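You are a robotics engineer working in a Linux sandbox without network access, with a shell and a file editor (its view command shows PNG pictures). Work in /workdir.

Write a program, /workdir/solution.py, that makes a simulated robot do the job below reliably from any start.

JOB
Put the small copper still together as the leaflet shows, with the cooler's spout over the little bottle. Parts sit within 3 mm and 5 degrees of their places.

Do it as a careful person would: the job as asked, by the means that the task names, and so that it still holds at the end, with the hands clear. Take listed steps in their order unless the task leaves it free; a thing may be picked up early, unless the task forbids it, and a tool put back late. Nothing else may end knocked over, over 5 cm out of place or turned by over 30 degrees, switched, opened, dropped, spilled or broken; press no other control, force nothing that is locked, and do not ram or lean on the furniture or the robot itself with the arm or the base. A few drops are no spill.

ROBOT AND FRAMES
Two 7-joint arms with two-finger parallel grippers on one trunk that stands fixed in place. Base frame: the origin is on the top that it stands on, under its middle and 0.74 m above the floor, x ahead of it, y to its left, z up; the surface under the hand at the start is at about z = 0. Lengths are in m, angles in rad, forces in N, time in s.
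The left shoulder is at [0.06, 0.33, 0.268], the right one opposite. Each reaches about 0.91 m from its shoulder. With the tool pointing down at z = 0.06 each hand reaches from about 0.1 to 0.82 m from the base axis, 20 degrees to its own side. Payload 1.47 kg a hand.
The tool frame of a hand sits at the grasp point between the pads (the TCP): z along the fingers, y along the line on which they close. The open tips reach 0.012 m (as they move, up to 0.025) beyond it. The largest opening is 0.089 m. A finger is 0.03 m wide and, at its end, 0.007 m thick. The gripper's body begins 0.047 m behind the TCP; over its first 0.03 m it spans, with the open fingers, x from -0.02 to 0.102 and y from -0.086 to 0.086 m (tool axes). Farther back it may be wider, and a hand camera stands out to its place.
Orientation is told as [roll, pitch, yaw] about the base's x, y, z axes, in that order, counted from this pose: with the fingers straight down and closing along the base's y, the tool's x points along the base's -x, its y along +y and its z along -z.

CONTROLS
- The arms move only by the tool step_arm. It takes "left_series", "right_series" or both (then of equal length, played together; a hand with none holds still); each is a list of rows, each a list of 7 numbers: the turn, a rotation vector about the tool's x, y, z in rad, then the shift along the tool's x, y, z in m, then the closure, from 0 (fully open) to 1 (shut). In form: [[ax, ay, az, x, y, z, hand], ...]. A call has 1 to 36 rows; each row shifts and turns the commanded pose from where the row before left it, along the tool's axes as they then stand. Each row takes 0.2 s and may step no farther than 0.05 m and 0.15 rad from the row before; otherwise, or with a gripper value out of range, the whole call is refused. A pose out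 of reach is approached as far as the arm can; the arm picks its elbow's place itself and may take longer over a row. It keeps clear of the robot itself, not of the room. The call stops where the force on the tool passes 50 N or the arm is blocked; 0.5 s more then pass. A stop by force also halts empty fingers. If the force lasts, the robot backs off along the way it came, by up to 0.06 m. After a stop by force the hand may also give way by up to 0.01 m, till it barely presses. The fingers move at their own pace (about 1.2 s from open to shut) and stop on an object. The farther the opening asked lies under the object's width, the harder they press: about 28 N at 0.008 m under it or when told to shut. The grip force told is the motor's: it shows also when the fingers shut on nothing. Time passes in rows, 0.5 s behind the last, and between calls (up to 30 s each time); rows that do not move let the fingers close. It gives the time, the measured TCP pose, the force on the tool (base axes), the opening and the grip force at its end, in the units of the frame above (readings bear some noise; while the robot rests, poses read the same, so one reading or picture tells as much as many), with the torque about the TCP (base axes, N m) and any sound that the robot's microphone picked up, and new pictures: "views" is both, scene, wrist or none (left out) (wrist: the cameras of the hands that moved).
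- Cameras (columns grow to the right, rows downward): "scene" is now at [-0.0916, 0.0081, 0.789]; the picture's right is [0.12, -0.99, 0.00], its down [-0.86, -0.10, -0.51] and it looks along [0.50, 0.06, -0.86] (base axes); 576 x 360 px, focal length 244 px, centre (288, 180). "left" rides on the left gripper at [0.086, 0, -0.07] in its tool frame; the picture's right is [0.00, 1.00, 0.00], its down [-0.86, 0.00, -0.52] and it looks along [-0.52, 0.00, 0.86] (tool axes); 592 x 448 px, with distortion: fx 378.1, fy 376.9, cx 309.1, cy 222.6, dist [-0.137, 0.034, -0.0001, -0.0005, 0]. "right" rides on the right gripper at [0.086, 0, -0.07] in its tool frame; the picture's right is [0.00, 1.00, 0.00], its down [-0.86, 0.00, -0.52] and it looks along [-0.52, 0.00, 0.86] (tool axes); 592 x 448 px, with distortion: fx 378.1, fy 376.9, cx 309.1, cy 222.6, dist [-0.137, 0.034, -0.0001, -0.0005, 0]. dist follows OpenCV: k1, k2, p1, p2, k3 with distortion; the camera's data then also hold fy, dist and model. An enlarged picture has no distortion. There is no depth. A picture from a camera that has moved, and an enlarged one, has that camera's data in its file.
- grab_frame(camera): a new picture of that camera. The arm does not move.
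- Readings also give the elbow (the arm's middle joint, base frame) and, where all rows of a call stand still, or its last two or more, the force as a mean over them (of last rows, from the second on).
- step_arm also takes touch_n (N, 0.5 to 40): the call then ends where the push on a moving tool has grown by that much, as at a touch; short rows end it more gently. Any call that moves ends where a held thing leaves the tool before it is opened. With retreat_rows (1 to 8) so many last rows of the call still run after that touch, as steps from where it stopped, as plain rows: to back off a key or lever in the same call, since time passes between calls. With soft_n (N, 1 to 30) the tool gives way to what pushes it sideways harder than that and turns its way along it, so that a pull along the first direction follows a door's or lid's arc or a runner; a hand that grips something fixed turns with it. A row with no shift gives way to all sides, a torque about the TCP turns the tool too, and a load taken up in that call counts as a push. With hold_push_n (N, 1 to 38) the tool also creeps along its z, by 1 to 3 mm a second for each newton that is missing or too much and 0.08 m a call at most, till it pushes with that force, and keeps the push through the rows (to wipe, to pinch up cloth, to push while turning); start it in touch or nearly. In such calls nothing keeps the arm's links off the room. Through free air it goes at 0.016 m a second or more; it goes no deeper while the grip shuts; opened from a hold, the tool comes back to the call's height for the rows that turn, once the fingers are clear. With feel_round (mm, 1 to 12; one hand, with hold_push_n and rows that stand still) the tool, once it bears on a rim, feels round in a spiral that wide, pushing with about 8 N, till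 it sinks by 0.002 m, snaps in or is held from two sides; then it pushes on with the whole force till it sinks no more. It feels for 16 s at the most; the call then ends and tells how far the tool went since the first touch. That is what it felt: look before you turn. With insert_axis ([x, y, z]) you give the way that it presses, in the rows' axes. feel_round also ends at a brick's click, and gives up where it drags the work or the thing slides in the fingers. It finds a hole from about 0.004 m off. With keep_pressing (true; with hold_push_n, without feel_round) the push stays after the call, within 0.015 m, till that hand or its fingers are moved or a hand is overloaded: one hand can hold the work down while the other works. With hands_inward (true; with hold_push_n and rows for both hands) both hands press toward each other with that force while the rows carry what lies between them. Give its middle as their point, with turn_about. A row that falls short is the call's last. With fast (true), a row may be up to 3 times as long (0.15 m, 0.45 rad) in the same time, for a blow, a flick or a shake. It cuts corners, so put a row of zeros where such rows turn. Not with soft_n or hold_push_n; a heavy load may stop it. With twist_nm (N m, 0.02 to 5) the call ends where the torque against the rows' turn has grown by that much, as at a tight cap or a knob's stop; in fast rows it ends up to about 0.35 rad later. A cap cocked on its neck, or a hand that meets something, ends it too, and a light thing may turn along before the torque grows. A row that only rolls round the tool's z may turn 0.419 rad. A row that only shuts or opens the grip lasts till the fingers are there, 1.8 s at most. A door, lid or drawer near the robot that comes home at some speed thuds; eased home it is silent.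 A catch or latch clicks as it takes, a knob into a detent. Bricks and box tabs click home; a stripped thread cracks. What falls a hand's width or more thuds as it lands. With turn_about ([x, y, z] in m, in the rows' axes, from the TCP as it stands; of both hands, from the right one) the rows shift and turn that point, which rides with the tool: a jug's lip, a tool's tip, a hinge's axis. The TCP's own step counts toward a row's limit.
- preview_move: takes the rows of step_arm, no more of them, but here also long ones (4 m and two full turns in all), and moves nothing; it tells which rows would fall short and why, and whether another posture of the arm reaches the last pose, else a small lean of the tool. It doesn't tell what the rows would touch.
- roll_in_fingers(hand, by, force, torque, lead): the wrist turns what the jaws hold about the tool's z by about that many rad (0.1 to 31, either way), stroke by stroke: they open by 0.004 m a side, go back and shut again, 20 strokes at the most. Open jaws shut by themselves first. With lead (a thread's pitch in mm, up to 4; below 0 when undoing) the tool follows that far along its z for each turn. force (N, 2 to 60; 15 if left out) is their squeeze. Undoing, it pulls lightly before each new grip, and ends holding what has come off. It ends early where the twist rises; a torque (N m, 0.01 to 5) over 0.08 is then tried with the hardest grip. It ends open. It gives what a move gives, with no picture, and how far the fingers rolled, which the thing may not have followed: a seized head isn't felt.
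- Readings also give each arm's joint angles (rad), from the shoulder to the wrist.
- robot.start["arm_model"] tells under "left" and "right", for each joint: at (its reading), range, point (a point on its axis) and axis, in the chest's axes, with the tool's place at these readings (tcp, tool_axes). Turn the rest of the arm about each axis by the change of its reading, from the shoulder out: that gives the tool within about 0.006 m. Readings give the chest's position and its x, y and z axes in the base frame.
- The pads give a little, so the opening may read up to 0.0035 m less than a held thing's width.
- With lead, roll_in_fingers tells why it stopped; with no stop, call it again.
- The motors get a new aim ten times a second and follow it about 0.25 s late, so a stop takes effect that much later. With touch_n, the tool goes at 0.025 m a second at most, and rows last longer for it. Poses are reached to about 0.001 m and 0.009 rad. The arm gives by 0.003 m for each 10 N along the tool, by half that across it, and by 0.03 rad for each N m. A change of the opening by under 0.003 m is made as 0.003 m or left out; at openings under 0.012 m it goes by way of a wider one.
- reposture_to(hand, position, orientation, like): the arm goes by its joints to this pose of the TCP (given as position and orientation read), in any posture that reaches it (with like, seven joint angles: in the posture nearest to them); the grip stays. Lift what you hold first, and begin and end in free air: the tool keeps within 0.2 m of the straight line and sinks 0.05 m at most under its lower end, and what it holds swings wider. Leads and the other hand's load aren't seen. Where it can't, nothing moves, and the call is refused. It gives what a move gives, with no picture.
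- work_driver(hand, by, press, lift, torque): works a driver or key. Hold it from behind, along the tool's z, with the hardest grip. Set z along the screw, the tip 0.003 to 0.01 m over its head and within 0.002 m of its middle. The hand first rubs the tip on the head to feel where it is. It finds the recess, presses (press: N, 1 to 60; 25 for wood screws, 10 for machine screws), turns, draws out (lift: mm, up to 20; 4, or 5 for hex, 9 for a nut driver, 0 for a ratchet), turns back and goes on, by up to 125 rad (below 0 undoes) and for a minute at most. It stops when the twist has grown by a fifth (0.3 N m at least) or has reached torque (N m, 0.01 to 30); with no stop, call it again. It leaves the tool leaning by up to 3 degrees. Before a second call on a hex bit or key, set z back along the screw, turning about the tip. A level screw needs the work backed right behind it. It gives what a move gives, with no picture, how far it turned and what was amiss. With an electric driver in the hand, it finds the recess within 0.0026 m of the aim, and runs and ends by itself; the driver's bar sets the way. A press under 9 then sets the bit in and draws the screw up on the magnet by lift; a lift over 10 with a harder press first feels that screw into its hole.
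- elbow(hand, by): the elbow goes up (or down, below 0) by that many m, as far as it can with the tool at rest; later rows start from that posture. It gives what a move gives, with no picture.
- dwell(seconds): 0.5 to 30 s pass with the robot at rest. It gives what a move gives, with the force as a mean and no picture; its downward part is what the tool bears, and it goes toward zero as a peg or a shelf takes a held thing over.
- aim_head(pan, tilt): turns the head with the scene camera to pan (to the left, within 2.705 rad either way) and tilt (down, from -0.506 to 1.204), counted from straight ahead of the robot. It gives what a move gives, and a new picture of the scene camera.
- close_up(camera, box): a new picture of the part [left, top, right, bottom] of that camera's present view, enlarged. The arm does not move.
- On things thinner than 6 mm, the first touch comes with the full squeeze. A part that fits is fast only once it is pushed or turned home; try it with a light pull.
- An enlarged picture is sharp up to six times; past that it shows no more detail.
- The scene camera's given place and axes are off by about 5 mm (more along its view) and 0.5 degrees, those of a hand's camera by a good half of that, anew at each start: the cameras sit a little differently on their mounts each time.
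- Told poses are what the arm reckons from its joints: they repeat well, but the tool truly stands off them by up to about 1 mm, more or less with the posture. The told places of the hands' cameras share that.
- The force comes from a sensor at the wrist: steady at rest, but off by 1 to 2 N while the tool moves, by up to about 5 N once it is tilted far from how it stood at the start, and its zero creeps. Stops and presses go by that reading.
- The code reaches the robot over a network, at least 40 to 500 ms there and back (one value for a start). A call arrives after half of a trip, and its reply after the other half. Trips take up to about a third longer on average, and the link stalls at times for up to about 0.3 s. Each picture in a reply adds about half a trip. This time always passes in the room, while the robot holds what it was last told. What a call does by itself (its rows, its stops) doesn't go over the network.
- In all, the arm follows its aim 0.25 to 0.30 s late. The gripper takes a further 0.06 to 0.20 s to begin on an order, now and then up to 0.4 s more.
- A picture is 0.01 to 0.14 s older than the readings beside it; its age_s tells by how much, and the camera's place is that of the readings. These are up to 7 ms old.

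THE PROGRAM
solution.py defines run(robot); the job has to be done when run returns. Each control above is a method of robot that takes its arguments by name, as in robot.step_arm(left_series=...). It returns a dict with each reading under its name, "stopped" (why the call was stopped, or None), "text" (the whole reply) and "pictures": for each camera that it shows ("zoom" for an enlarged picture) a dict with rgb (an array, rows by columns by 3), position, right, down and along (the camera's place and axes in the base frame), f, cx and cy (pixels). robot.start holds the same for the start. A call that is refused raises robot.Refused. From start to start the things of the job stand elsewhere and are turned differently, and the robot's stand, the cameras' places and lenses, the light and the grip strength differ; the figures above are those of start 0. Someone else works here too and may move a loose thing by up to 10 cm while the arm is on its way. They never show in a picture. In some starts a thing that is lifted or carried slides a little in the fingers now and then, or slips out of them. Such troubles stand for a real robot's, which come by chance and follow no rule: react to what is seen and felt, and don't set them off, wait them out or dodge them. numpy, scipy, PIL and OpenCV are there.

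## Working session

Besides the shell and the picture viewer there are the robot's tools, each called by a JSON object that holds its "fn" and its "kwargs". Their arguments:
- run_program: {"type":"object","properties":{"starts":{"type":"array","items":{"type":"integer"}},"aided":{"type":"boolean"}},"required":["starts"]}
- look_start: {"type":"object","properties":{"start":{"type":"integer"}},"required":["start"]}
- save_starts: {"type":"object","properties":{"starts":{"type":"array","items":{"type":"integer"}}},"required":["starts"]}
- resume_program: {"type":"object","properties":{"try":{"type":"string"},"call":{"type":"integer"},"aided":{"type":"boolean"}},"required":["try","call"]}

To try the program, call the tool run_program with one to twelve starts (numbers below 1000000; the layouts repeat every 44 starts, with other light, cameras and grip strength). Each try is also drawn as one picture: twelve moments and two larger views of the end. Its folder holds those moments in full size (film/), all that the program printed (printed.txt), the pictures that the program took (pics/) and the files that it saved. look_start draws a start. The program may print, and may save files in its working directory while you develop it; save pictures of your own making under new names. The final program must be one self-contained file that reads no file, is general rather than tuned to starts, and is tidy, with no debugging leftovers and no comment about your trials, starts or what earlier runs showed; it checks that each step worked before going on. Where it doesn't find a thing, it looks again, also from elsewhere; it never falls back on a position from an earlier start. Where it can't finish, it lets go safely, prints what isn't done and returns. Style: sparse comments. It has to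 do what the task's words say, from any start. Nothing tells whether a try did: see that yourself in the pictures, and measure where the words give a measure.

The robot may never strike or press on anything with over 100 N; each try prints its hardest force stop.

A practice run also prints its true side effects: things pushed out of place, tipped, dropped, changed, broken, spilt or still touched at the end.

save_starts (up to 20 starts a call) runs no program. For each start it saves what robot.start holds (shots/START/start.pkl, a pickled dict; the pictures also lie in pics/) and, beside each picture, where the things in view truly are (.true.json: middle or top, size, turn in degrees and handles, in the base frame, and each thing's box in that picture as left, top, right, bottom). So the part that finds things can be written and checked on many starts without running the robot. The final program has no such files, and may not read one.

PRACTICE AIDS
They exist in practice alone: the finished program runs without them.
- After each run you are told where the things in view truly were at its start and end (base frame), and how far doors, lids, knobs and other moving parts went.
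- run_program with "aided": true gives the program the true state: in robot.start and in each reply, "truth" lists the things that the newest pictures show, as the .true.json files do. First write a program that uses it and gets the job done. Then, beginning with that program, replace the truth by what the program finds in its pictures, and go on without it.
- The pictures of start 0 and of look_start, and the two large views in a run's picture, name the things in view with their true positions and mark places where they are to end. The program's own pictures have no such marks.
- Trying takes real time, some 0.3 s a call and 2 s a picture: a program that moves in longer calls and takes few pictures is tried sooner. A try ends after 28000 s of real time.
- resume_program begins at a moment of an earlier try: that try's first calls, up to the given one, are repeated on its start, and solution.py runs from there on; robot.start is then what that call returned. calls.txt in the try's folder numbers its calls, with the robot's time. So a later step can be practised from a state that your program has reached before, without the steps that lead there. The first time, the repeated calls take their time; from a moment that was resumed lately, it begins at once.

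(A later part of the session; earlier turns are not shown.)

```bash
cd /workdir; grep -A22 "PLAN cooler 18s" runs/020_start3/log.txt | cut -c1-200; python3 dev/see.py 020:3 56 57 58 59 67 68
```

```text
 803 166 PLAN cooler 18s r w18 c1.3 pick (391 -181 116) lean 0 to -22 cam 166 place (377 -5 226) lean 0 to -180 cam 165
 805 167     grip r 38 ->38.0 F [ 0.3  0.6 -0.8]
 811 168     go r 19  (391 -181 191) lean 0 to -22 cam 166 off [-0.6  0.1  0.6] mm [0.1 0.3 0.1] deg F [ 0.2  0.4 -0.7] w38.0 
 814 169   refine #55 cooler sup 0.39 0.53 (390.3 -181.0 12.0) tilt 0.0 to -39 moved [-0.9 -0.1  0. ] mm [ 0.  -0.  -0.5] deg  |err [ 0.  -0.1  0.1] tilt 0 yaw -90.0
 815 170     go r 1  (390 -181 181) lean 0 to -47 cam 166 off [-0.2  0.3 -0.2] mm [ 0.1 -0.3  0.2] deg F [ 0.3  0.5 -0.7] w38.0 
 819 171     go r 2 {'touch_n': 5} (390 -181 116) lean 0 to -16 cam 166 off [0.3 0.2 0.4] mm [ 0.1 -0.1 -0.3] deg F [0.7 0.7 0.7] w38.0 
 824 172     grip r 0 ->17.2 F [0.  0.4 1.8]
 828 173     go r 3  (390 -181 222) lean 0 to 165 cam 165 off [ 0.5 -0.1 -1.2] mm [0. 0. 0.] deg F [ 0.5  0.6 -2.6] w17.2 
 834 174     go r 10  (377 -5 256) lean 0 to -180 cam 165 off [-0.   0.4  1.2] mm [-0.  -0.1  0.3] deg F [ 0.5  0.5 -2.6] w17.2 
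 837 176   gauge #56 cooler sup 0.62 in tool [-0.6 -0.2  3. ] mm [-0.1  0.5 -2.1] deg  |err [ 1.1 -0.2 -1.7] tilt 0 yaw -88.0
 837 176   seat [-0.5  0.3  0. ] mm [0. 0. 0.] deg
 841 177     go r 1  (375 -4 259) lean 0 to 157 cam 163 off [ 0.6 -0.1 -0.3] mm [ 0.   0.4 -0.2] deg F [ 0.3  0.3 -2.6] w17.2 
 843 178     go r 1 {'touch_n': 5} (375 -4 248) lean 0 to 157 cam 163 off [-0.3 -0.4 -0.7] mm [ 0.1 -0.2 -0.1] deg F [ 0.5  0.5 -2.4] w17.2 
 851 179       STOP step_arm stopped in row 17 (right hand): TOUCH
 851 179     go r 17 {'touch_n': 4} (375 -4 223) lean 0 to 157 cam 163 off [0.4 0.2 4.4] mm [ 0.1 -0.2 -0.1] deg F [ 0.6  0.4 -2.5] w16.8 SHORT
 851 179   lower -1.6 [ 0.4  0.2 -1.6] mm [ 0.1 -0.2 -0.1] deg F [ 0.6  0.4 -2.5]
 854 180     grip r 38 ->38.4 F [ 0.5  0.5 -0.8]
 859 181     go r 2 {'touch_n': 12} (375 -4 303) lean 1 to 174 cam 163 off [-0.1  0.  -0.3] mm [ 0.  -0.  -0.1] deg F [ 0.4  0.5 -1.1] w38.4 
 868 183     go r 20  (280 -550 400) lean 0 to -180 cam 94 off [-1.8  1.   3.1] mm [-0.4  0.1 -0.1] deg F [ 0.4  0.7 -0.8] w38.4 
 869 184   refine #58 cooler sup 0.43 0.57 (376.2 -4.2 122.0) tilt 0.0 to -166 moved [-1.4  0.6  1.6] mm [-0.1  0.2  0.3] deg  |err [-0.1  1.8  0.1] tilt 0 yaw -84.0
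 869 184 PUT cooler True misfit 0.54 [-1.2  1.2  0. ] mm [ 0.  -0.   0.2] deg
 871 185 stock STAND 0.59 0.7 pipe 0.94 cool 0.89 bott 1.33 head 0.87 | undone 1
 877 185 PLAN pipe 6s r w18 c1.4 pick (440 -185 113) lean 0 to 119 cam 90 place (369 60 302) lean 0 to 126 cam 97
```

View /tmp/a.png

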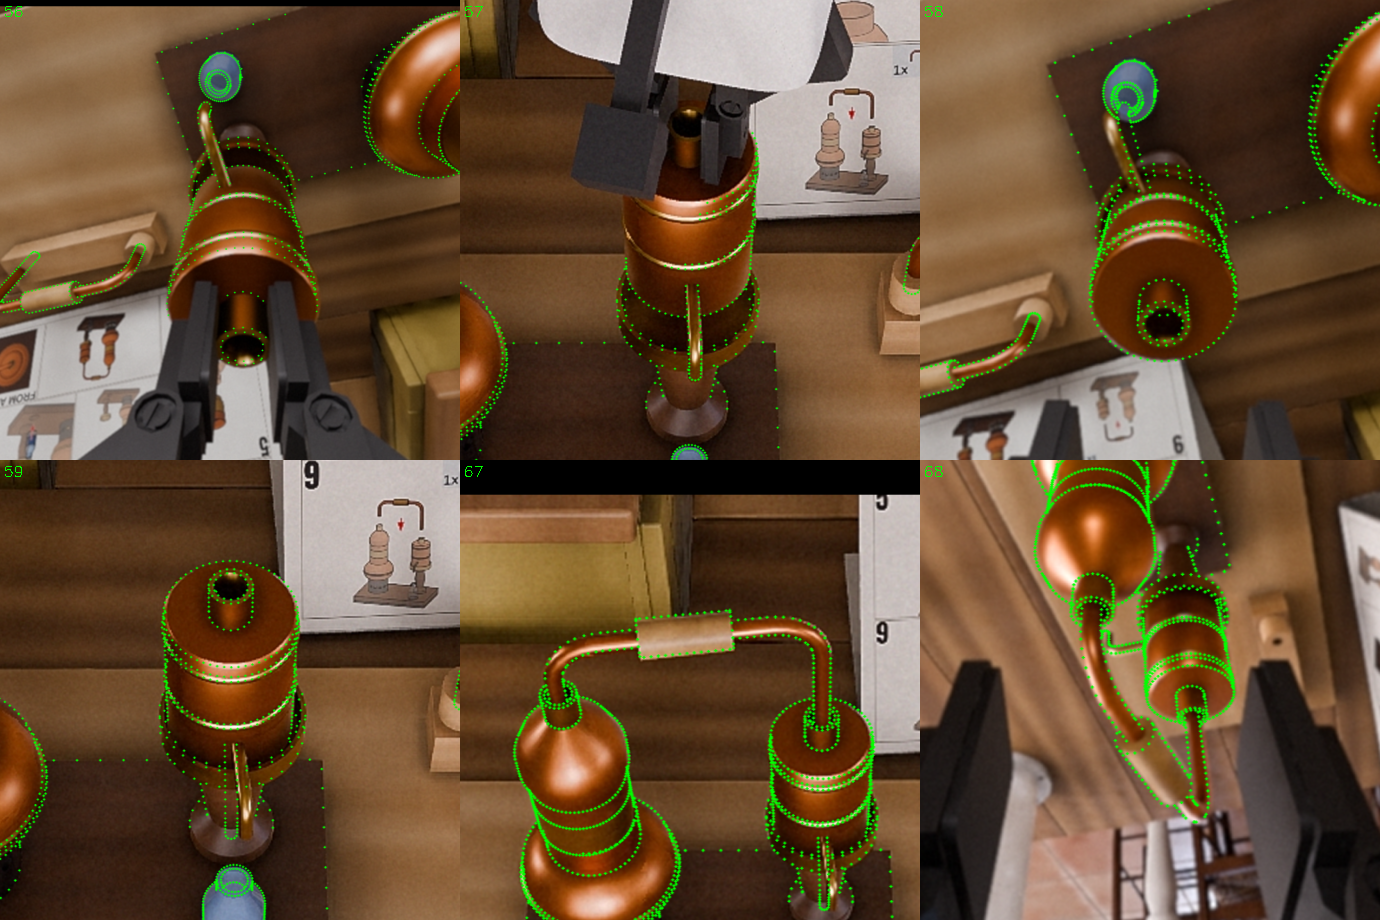

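```bash
cd /workdir; grep -B9 -A12 "held thing left" runs/020_start12/log.txt | cut -c1-190; grep -B22 -A8 "TRAVEL FAILED" runs/020_start1/log.txt | cut -c1-190
```

```text
 376  63 stock STAND 0.55 0.2 pipe 0.93 cool 1.01 bott 1.11 head 1.05 colu 1.06 boil 1.04 drum 1.17 | undone 6
 380  63 PLAN boiler 5s l w53 c1.1 pick (406 313 95) lean 0 to -53 cam 30 place (310 174 153) lean 0 to -180 cam 30
 382  64     grip l 73 ->73.2 F [0.1 0.  0.3]
 388  65     go l 22  (406 313 170) lean 0 to -53 cam 30 off [-0.4  0.3 -0.7] mm [-0.1  0.1 -0.1] deg F [ 0.4 -0.1  0.4] w73.2 
 390  66   refine #21 boiler sup 0.53 0.42 (406.0 312.4 12.0) tilt 0.0 to -99 moved [-0.4 -0.5  0. ] mm [-0. -0.  0.] deg  |err [ 1.  -0.6 -0.2] tilt 0 yaw 69.0
 392  67     go l 1  (406 312 160) lean 0 to -51 cam 30 off [ 0.2 -0.5 -0.5] mm [-0.1  0.1 -0.1] deg F [ 0.3 -0.1 -0.1] w73.2 
 396  68     go l 2 {'touch_n': 5} (406 312 95) lean 0 to -51 cam 30 off [0.5 0.3 0.3] mm [ 0.4 -0.3 -0.1] deg F [ 0.   0.  -0.1] w73.2 
 402  69     grip l 0 ->52.4 F [-1.1  0.2  3.1]
 405  70     go l 1  (407 313 126) lean 1 to -137 cam 30 off [-0.7 -0.3 -0.8] mm [-0.1  0.1 -0. ] deg F [ 0.6  0.1 -2.1] w52.4 
 410  71       STOP step_arm stopped in row 7 (left hand): the held thing left the tool
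 410  71     go l 11  (310 174 183) lean 0 to -180 cam 30 off [24.6 35.6 -1.5] mm [ 0.2 -0.2  0.3] deg F [-0.3  0.2 -0.1] w18.8 SHORT
 410  71   TRAVEL FAILED left (310 174 183) lean 0 to -180 cam 30 [-0.3 -0.7  0.7  2.7  0.5  1.1  0.5]
 411  72     grip l 0 ->0.0 F [-0.1  0.  -0.1]
 412  73     grip l 0 ->0.0 F [ 0.  -0.3  0.2]
 414  74     grip l 73 ->72.8 F [ 0.1  0.2 -0.2]
 418  75     go l 2 {'touch_n': 12} (335 210 256) lean 0 to -116 cam 30 off [-0.7  0.3  0.3] mm [-0.1 -0.1 -0. ] deg F [0.2 0.3 0.3] w72.8 
 428  77     go l 22  (280 550 400) lean 0 to -180 cam -94 off [-0.5 -1.2  0.7] mm [ 0.1 -0.2  0.2] deg F [0.  0.  0.5] w72.8 
 429  78   refine #22 boiler sup 0.12 0.05 (336.8 210.7 97.8) tilt 0.8 to -60 moved [ 1.4  0.5 -0.7] mm [0.5 0.5 0. ] deg  |err [-35.9 -60.9  85.6] tilt 0 yaw 74.0
 429  78 PUT boiler False misfit inf lost
 436  80     go l 13  (300 254 419) lean 14 to 90 cam -90 off [-1.4 -0.2 -0.1] mm [ 0.1  0.1 -0.2] deg F [0.2 0.3 0.2] w72.8 
 443  82     go l 16  (396 105 361) lean 14 to 172 cam -8 off [ 0.3 -0.  -0.4] mm [-0.1  0.1 -0.2] deg F [0.  0.1 0.3] w72.8 
 450  84     go l 16  (330 47 361) lean 14 to 90 cam -90 off [-0.  -0.1  0.5] mm [-0.2 -0.   0.3] deg F [ 0.   0.  -0.1] w72.8 
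--
 924 195 stock STAND 0.59 0.3 pipe 0.93 cool 0.98 bott 1.27 head 0.91 | undone 1
 931 195 PLAN pipe 7s l w18 c1.4 pick (390 -136 112) lean 0 to 90 cam -90 place (319 109 302) lean 0 to 97 cam -83
 933 196     grip l 38 ->38.4 F [-0.1  0.2  0.3]
 941 197     go l 26  (390 -136 187) lean 0 to 90 cam -90 off [-1.  -1.   2.4] mm [-0.3  0.1 -0.1] deg F [-0.2  0.2  0.5] w38.4 
 943 198   refine #63 pipe sup 0.52 0.63 (390.1 -136.0 100.7) tilt 89.9 to 90 moved [ 0.1 -0.2  0.3] mm [0.1 0.4 0.2] deg  |err [-0.2 -0.9  0.2] tilt 0 yaw -90.0
 944 199     go l 1  (391 -136 178) lean 0 to -15 cam -90 off [ 0.1 -0.   0.5] mm [ 0.1 -0.3  0.1] deg F [-0.2  0.2  0.4] w38.4 
 949 200     go l 2 {'touch_n': 5} (390 -136 113) lean 0 to -15 cam -90 off [-0.6  0.2 -0.5] mm [0.1 0.2 0.1] deg F [0.1 0.  0.3] w38.4 
 952 201     grip l 0 ->17.6 F [0.1 0.  0.3]
 954 202     go l 2  (391 -136 163) lean 1 to -24 cam -90 off [-0.6  0.5 -0.4] mm [0. 0. 0.] deg F [0.2 0.  0. ] w12.7 
 955 203       STOP step_arm stopped in row 1 (left hand): the held thing left the tool
 955 203     grip l 0 ->0.0 F [0.2 0.  0.1]
 957 204     grip l 0 ->0.0 F [0.2 0.1 0.1]
 959 205     grip l 38 ->37.9 F [ 0.2 -0.2  0.1]
 964 206     go l 2 {'touch_n': 12} (391 -136 237) lean 1 to -24 cam -90 off [-0.2  0.1  0.7] mm [0. 0. 0.] deg F [-0.1  0.2  0.3] w37.9 
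 973 208     go l 25  (280 550 400) lean 0 to -180 cam -94 off [-0.1 -0.3 -1. ] mm [-0.1  0.   0.1] deg F [0.2 0.3 0. ] w37.9 
 975 209   refine #64 pipe sup 0.35 0.15 (388.1 -136.4 149.8) tilt 87.9 to 92 moved [-2.2 -1.1 -0.2] mm [ 1.8 -0.   1.3] deg  |err [-1.2 -1.9 33.3] tilt 11 yaw -90.0
 975 209 PUT pipe False misfit 96.63 [  69.1 -245.6 -140.5] mm [ 2.   0.6 -5.9] deg
 983 211     go l 13  (300 254 419) lean 14 to 90 cam -90 off [-1.1  0.3 -0.4] mm [ 0.1 -0.1  0.1] deg F [0.1 0.1 0.2] w37.9 
 991 213     go l 16  (396 105 361) lean 14 to 172 cam -8 off [ 0.4 -0.1 -0.4] mm [-0.  -0.2 -0.2] deg F [-0.6  0.1 -0.2] w37.9 
 998 215     go l 16  (330 47 361) lean 14 to 90 cam -90 off [-0.2 -0.4  0.6] mm [-0.2  0.  -0.1] deg F [-0.1  0.1  0.1] w37.9 
1006 217     go l 17  (263 114 361) lean 14 to -0 cam 180 off [-0.3 -0.7  0.4] mm [-0.   0.1  0.2] deg F [0.2 0.1 0.1] w37.9 
1013 219     go l 17  (280 550 400) lean 0 to -180 cam -94 off [1.6 0.5 1.7] mm [ 0.2  0.2 -0.1] deg F [ 0.3 -0.1  0.2] w37.9 
 533 102     reposture left [ 0.4 -0.8 -0.7  2.  -0.5  1.8 -1.9]
 538 104   refine #30 column sup 0.51 0.37 (360.4 24.2 142.0) tilt 0.0 to 60 moved [-0.1  0.1 -0.3] mm [-0.1  0.2 -0. ] deg  |err [-0.6  0.2 -0. ] tilt 0 yaw 151.0
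 538 104 PUT column True misfit 0.30 [ 0.7 -0.5  0. ] mm [-0.  0.  0.] deg
 540 105 stock STAND 0.58 0.6 pipe 0.90 cool 1.04 bott 1.16 head 0.77 colu 0.88 | undone 4
 607 105 PLAN head 67s l w58 c7.8 pick (151 -203 37) lean 30 to 125 cam 159 place (363 38 216) lean 90 to 75 cam -105
 608 106     grip l 78 ->77.5 F [-0.1 -0.5  0.4]
 619 107     go l 29  (129 -172 102) lean 30 to 125 cam 159 off [ 0.7 -0.   2.1] mm [0.  0.4 0.2] deg F [0.3 0.3 0. ] w77.5 
 621 108   refine #33 head sup 0.43 0.29 (182.3 -219.2 40.7) tilt 114.3 to 158 moved [-0.5  0.8  0.5] mm [ 0.8  1.2 -0.7] deg  |err [-0.9  1.5  1.5] tilt 115 yaw 64.0
 623 109     go l 1  (133 -176 95) lean 29 to 123 cam 158 off [-0.  -0.4  0.7] mm [-0.3 -0.4 -0.1] deg F [-0.4  0.   0.3] w77.5 
 627 110     go l 2 {'touch_n': 5} (150 -202 38) lean 29 to 123 cam 158 off [ 0.   0.4 -0.9] mm [0.3 0.1 0. ] deg F [0.  0.4 0.2] w77.5 
 631 111     grip l 0 ->57.6 F [0.  0.2 0.6]
 633 112     go l 1  (150 -202 68) lean 29 to 123 cam 158 off [-0.4  0.2 -0.5] mm [ 0.  -0.  -0.1] deg F [-0.2  0.  -1.1] w57.6 
 647 113     go l 25  (363 38 246) lean 90 to 75 cam -105 off [-0.7  1.5 -0.7] mm [-0.3  0.2  0.2] deg F [-0.2  0.4 -1.1] w57.6 
 652 115   gauge #34 head sup 0.58 in tool [-1.2  1.1  0.7] mm [-0.  -1.4 -0.8] deg  |err [-0.9  0.8  0.5] tilt 1 yaw 160.0
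 652 115   seat [ 0.3 -0.   0. ] mm [0. 0. 0.] deg
 655 116     go l 1  (364 39 247) lean 91 to 75 cam 106 off [ 0.6 -1.   0.2] mm [0.3 0.1 0. ] deg F [-0.3  0.1 -0.9] w57.6 
 658 117     go l 1 {'touch_n': 5} (364 39 236) lean 91 to 75 cam 106 off [-0.5  0.4  0.2] mm [-0.1  0.1  0. ] deg F [-0.1  0.5 -1.1] w57.6 
 666 118       STOP step_arm stopped in row 16 (left hand): TOUCH
 666 118     go l 17 {'touch_n': 4} (364 39 211) lean 91 to 75 cam 106 off [ 0.2 -0.9  6.4] mm [-0.1 -0.3  0. ] deg F [-0.5  0.   1. ] w57.6 SHORT
 666 118   lower 0.4 [ 0.2 -0.9  0.4] mm [-0.1 -0.3  0. ] deg F [-0.5  0.   1. ]
 669 119     grip l 78 ->77.5 F [-0.5  0.3  0.8]
 675 120     go l 2 {'touch_n': 12} (384 110 216) lean 91 to 75 cam 116 off [0.9 0.4 0.1] mm [ 0.1  0.  -0.1] deg F [0.  0.3 0. ] w77.5 
 680 121   TRAVEL FAILED left (280 550 400) lean 0 to -180 cam -94 [-0.8  1.1  0.9  2.  -2.4 -1.1  0.7]
 695 122     go l 6 {'touch_n': 8} (385 111 420) lean 91 to 75 cam 116 off [-0.2 -0.4 -0.3] mm [ 0.  -0.1  0.1] deg F [-0.7  0.1 -0.1] w77.5 
 695 122     REPOSTURE left [-1.   0.7  1.3  1.9 -2.2 -1.3  1.1]
 703 124   refine #36 head sup 0.33 0.55 (361.8 23.2 182.3) tilt 0.0 to 175 moved [ 1.4 -0.5 -0.4] mm [ 0.1  0.3 -0. ] deg  |err [0.8 0.2 0.3] tilt 0 yaw 160.0
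 703 124 PUT head True misfit 0.87 [ 2.2 -1.5  0. ] mm [ -0.   0. 105.] deg
 705 125 stock STAND 0.59 0.6 pipe 0.90 cool 1.05 bott 1.14 head 0.83 | undone 4
 705 125 INSPECT
 716 127     go l 27  (396 93 391) lean 9 to 72 cam 72 off [1.  0.2 1.1] mm [-0.2  0.1  0.2] deg F [-0.1  0.7  0.5] w77.5 
 727 129     go l 27  (280 550 400) lean 0 to -180 cam -94 off [0.2 0.1 0.5] mm [ 0.2 -0.   0.1] deg F [-0.1  0.2  0.3] w77.5 
```

```bash
cd /workdir && ls && wc -l src/*.py
```

```text
dev
pics
runs
shots
solution.py
src
start0
tab.py
  307 src/a_geometry.py
  127 src/b_models.py
  235 src/c_edges.py
  159 src/d_search.py
   78 src/e_arm.py
  103 src/f_rig.py
  256 src/g_world.py
  274 src/h_plan.py
  271 src/i_job.py
 1810 total
```

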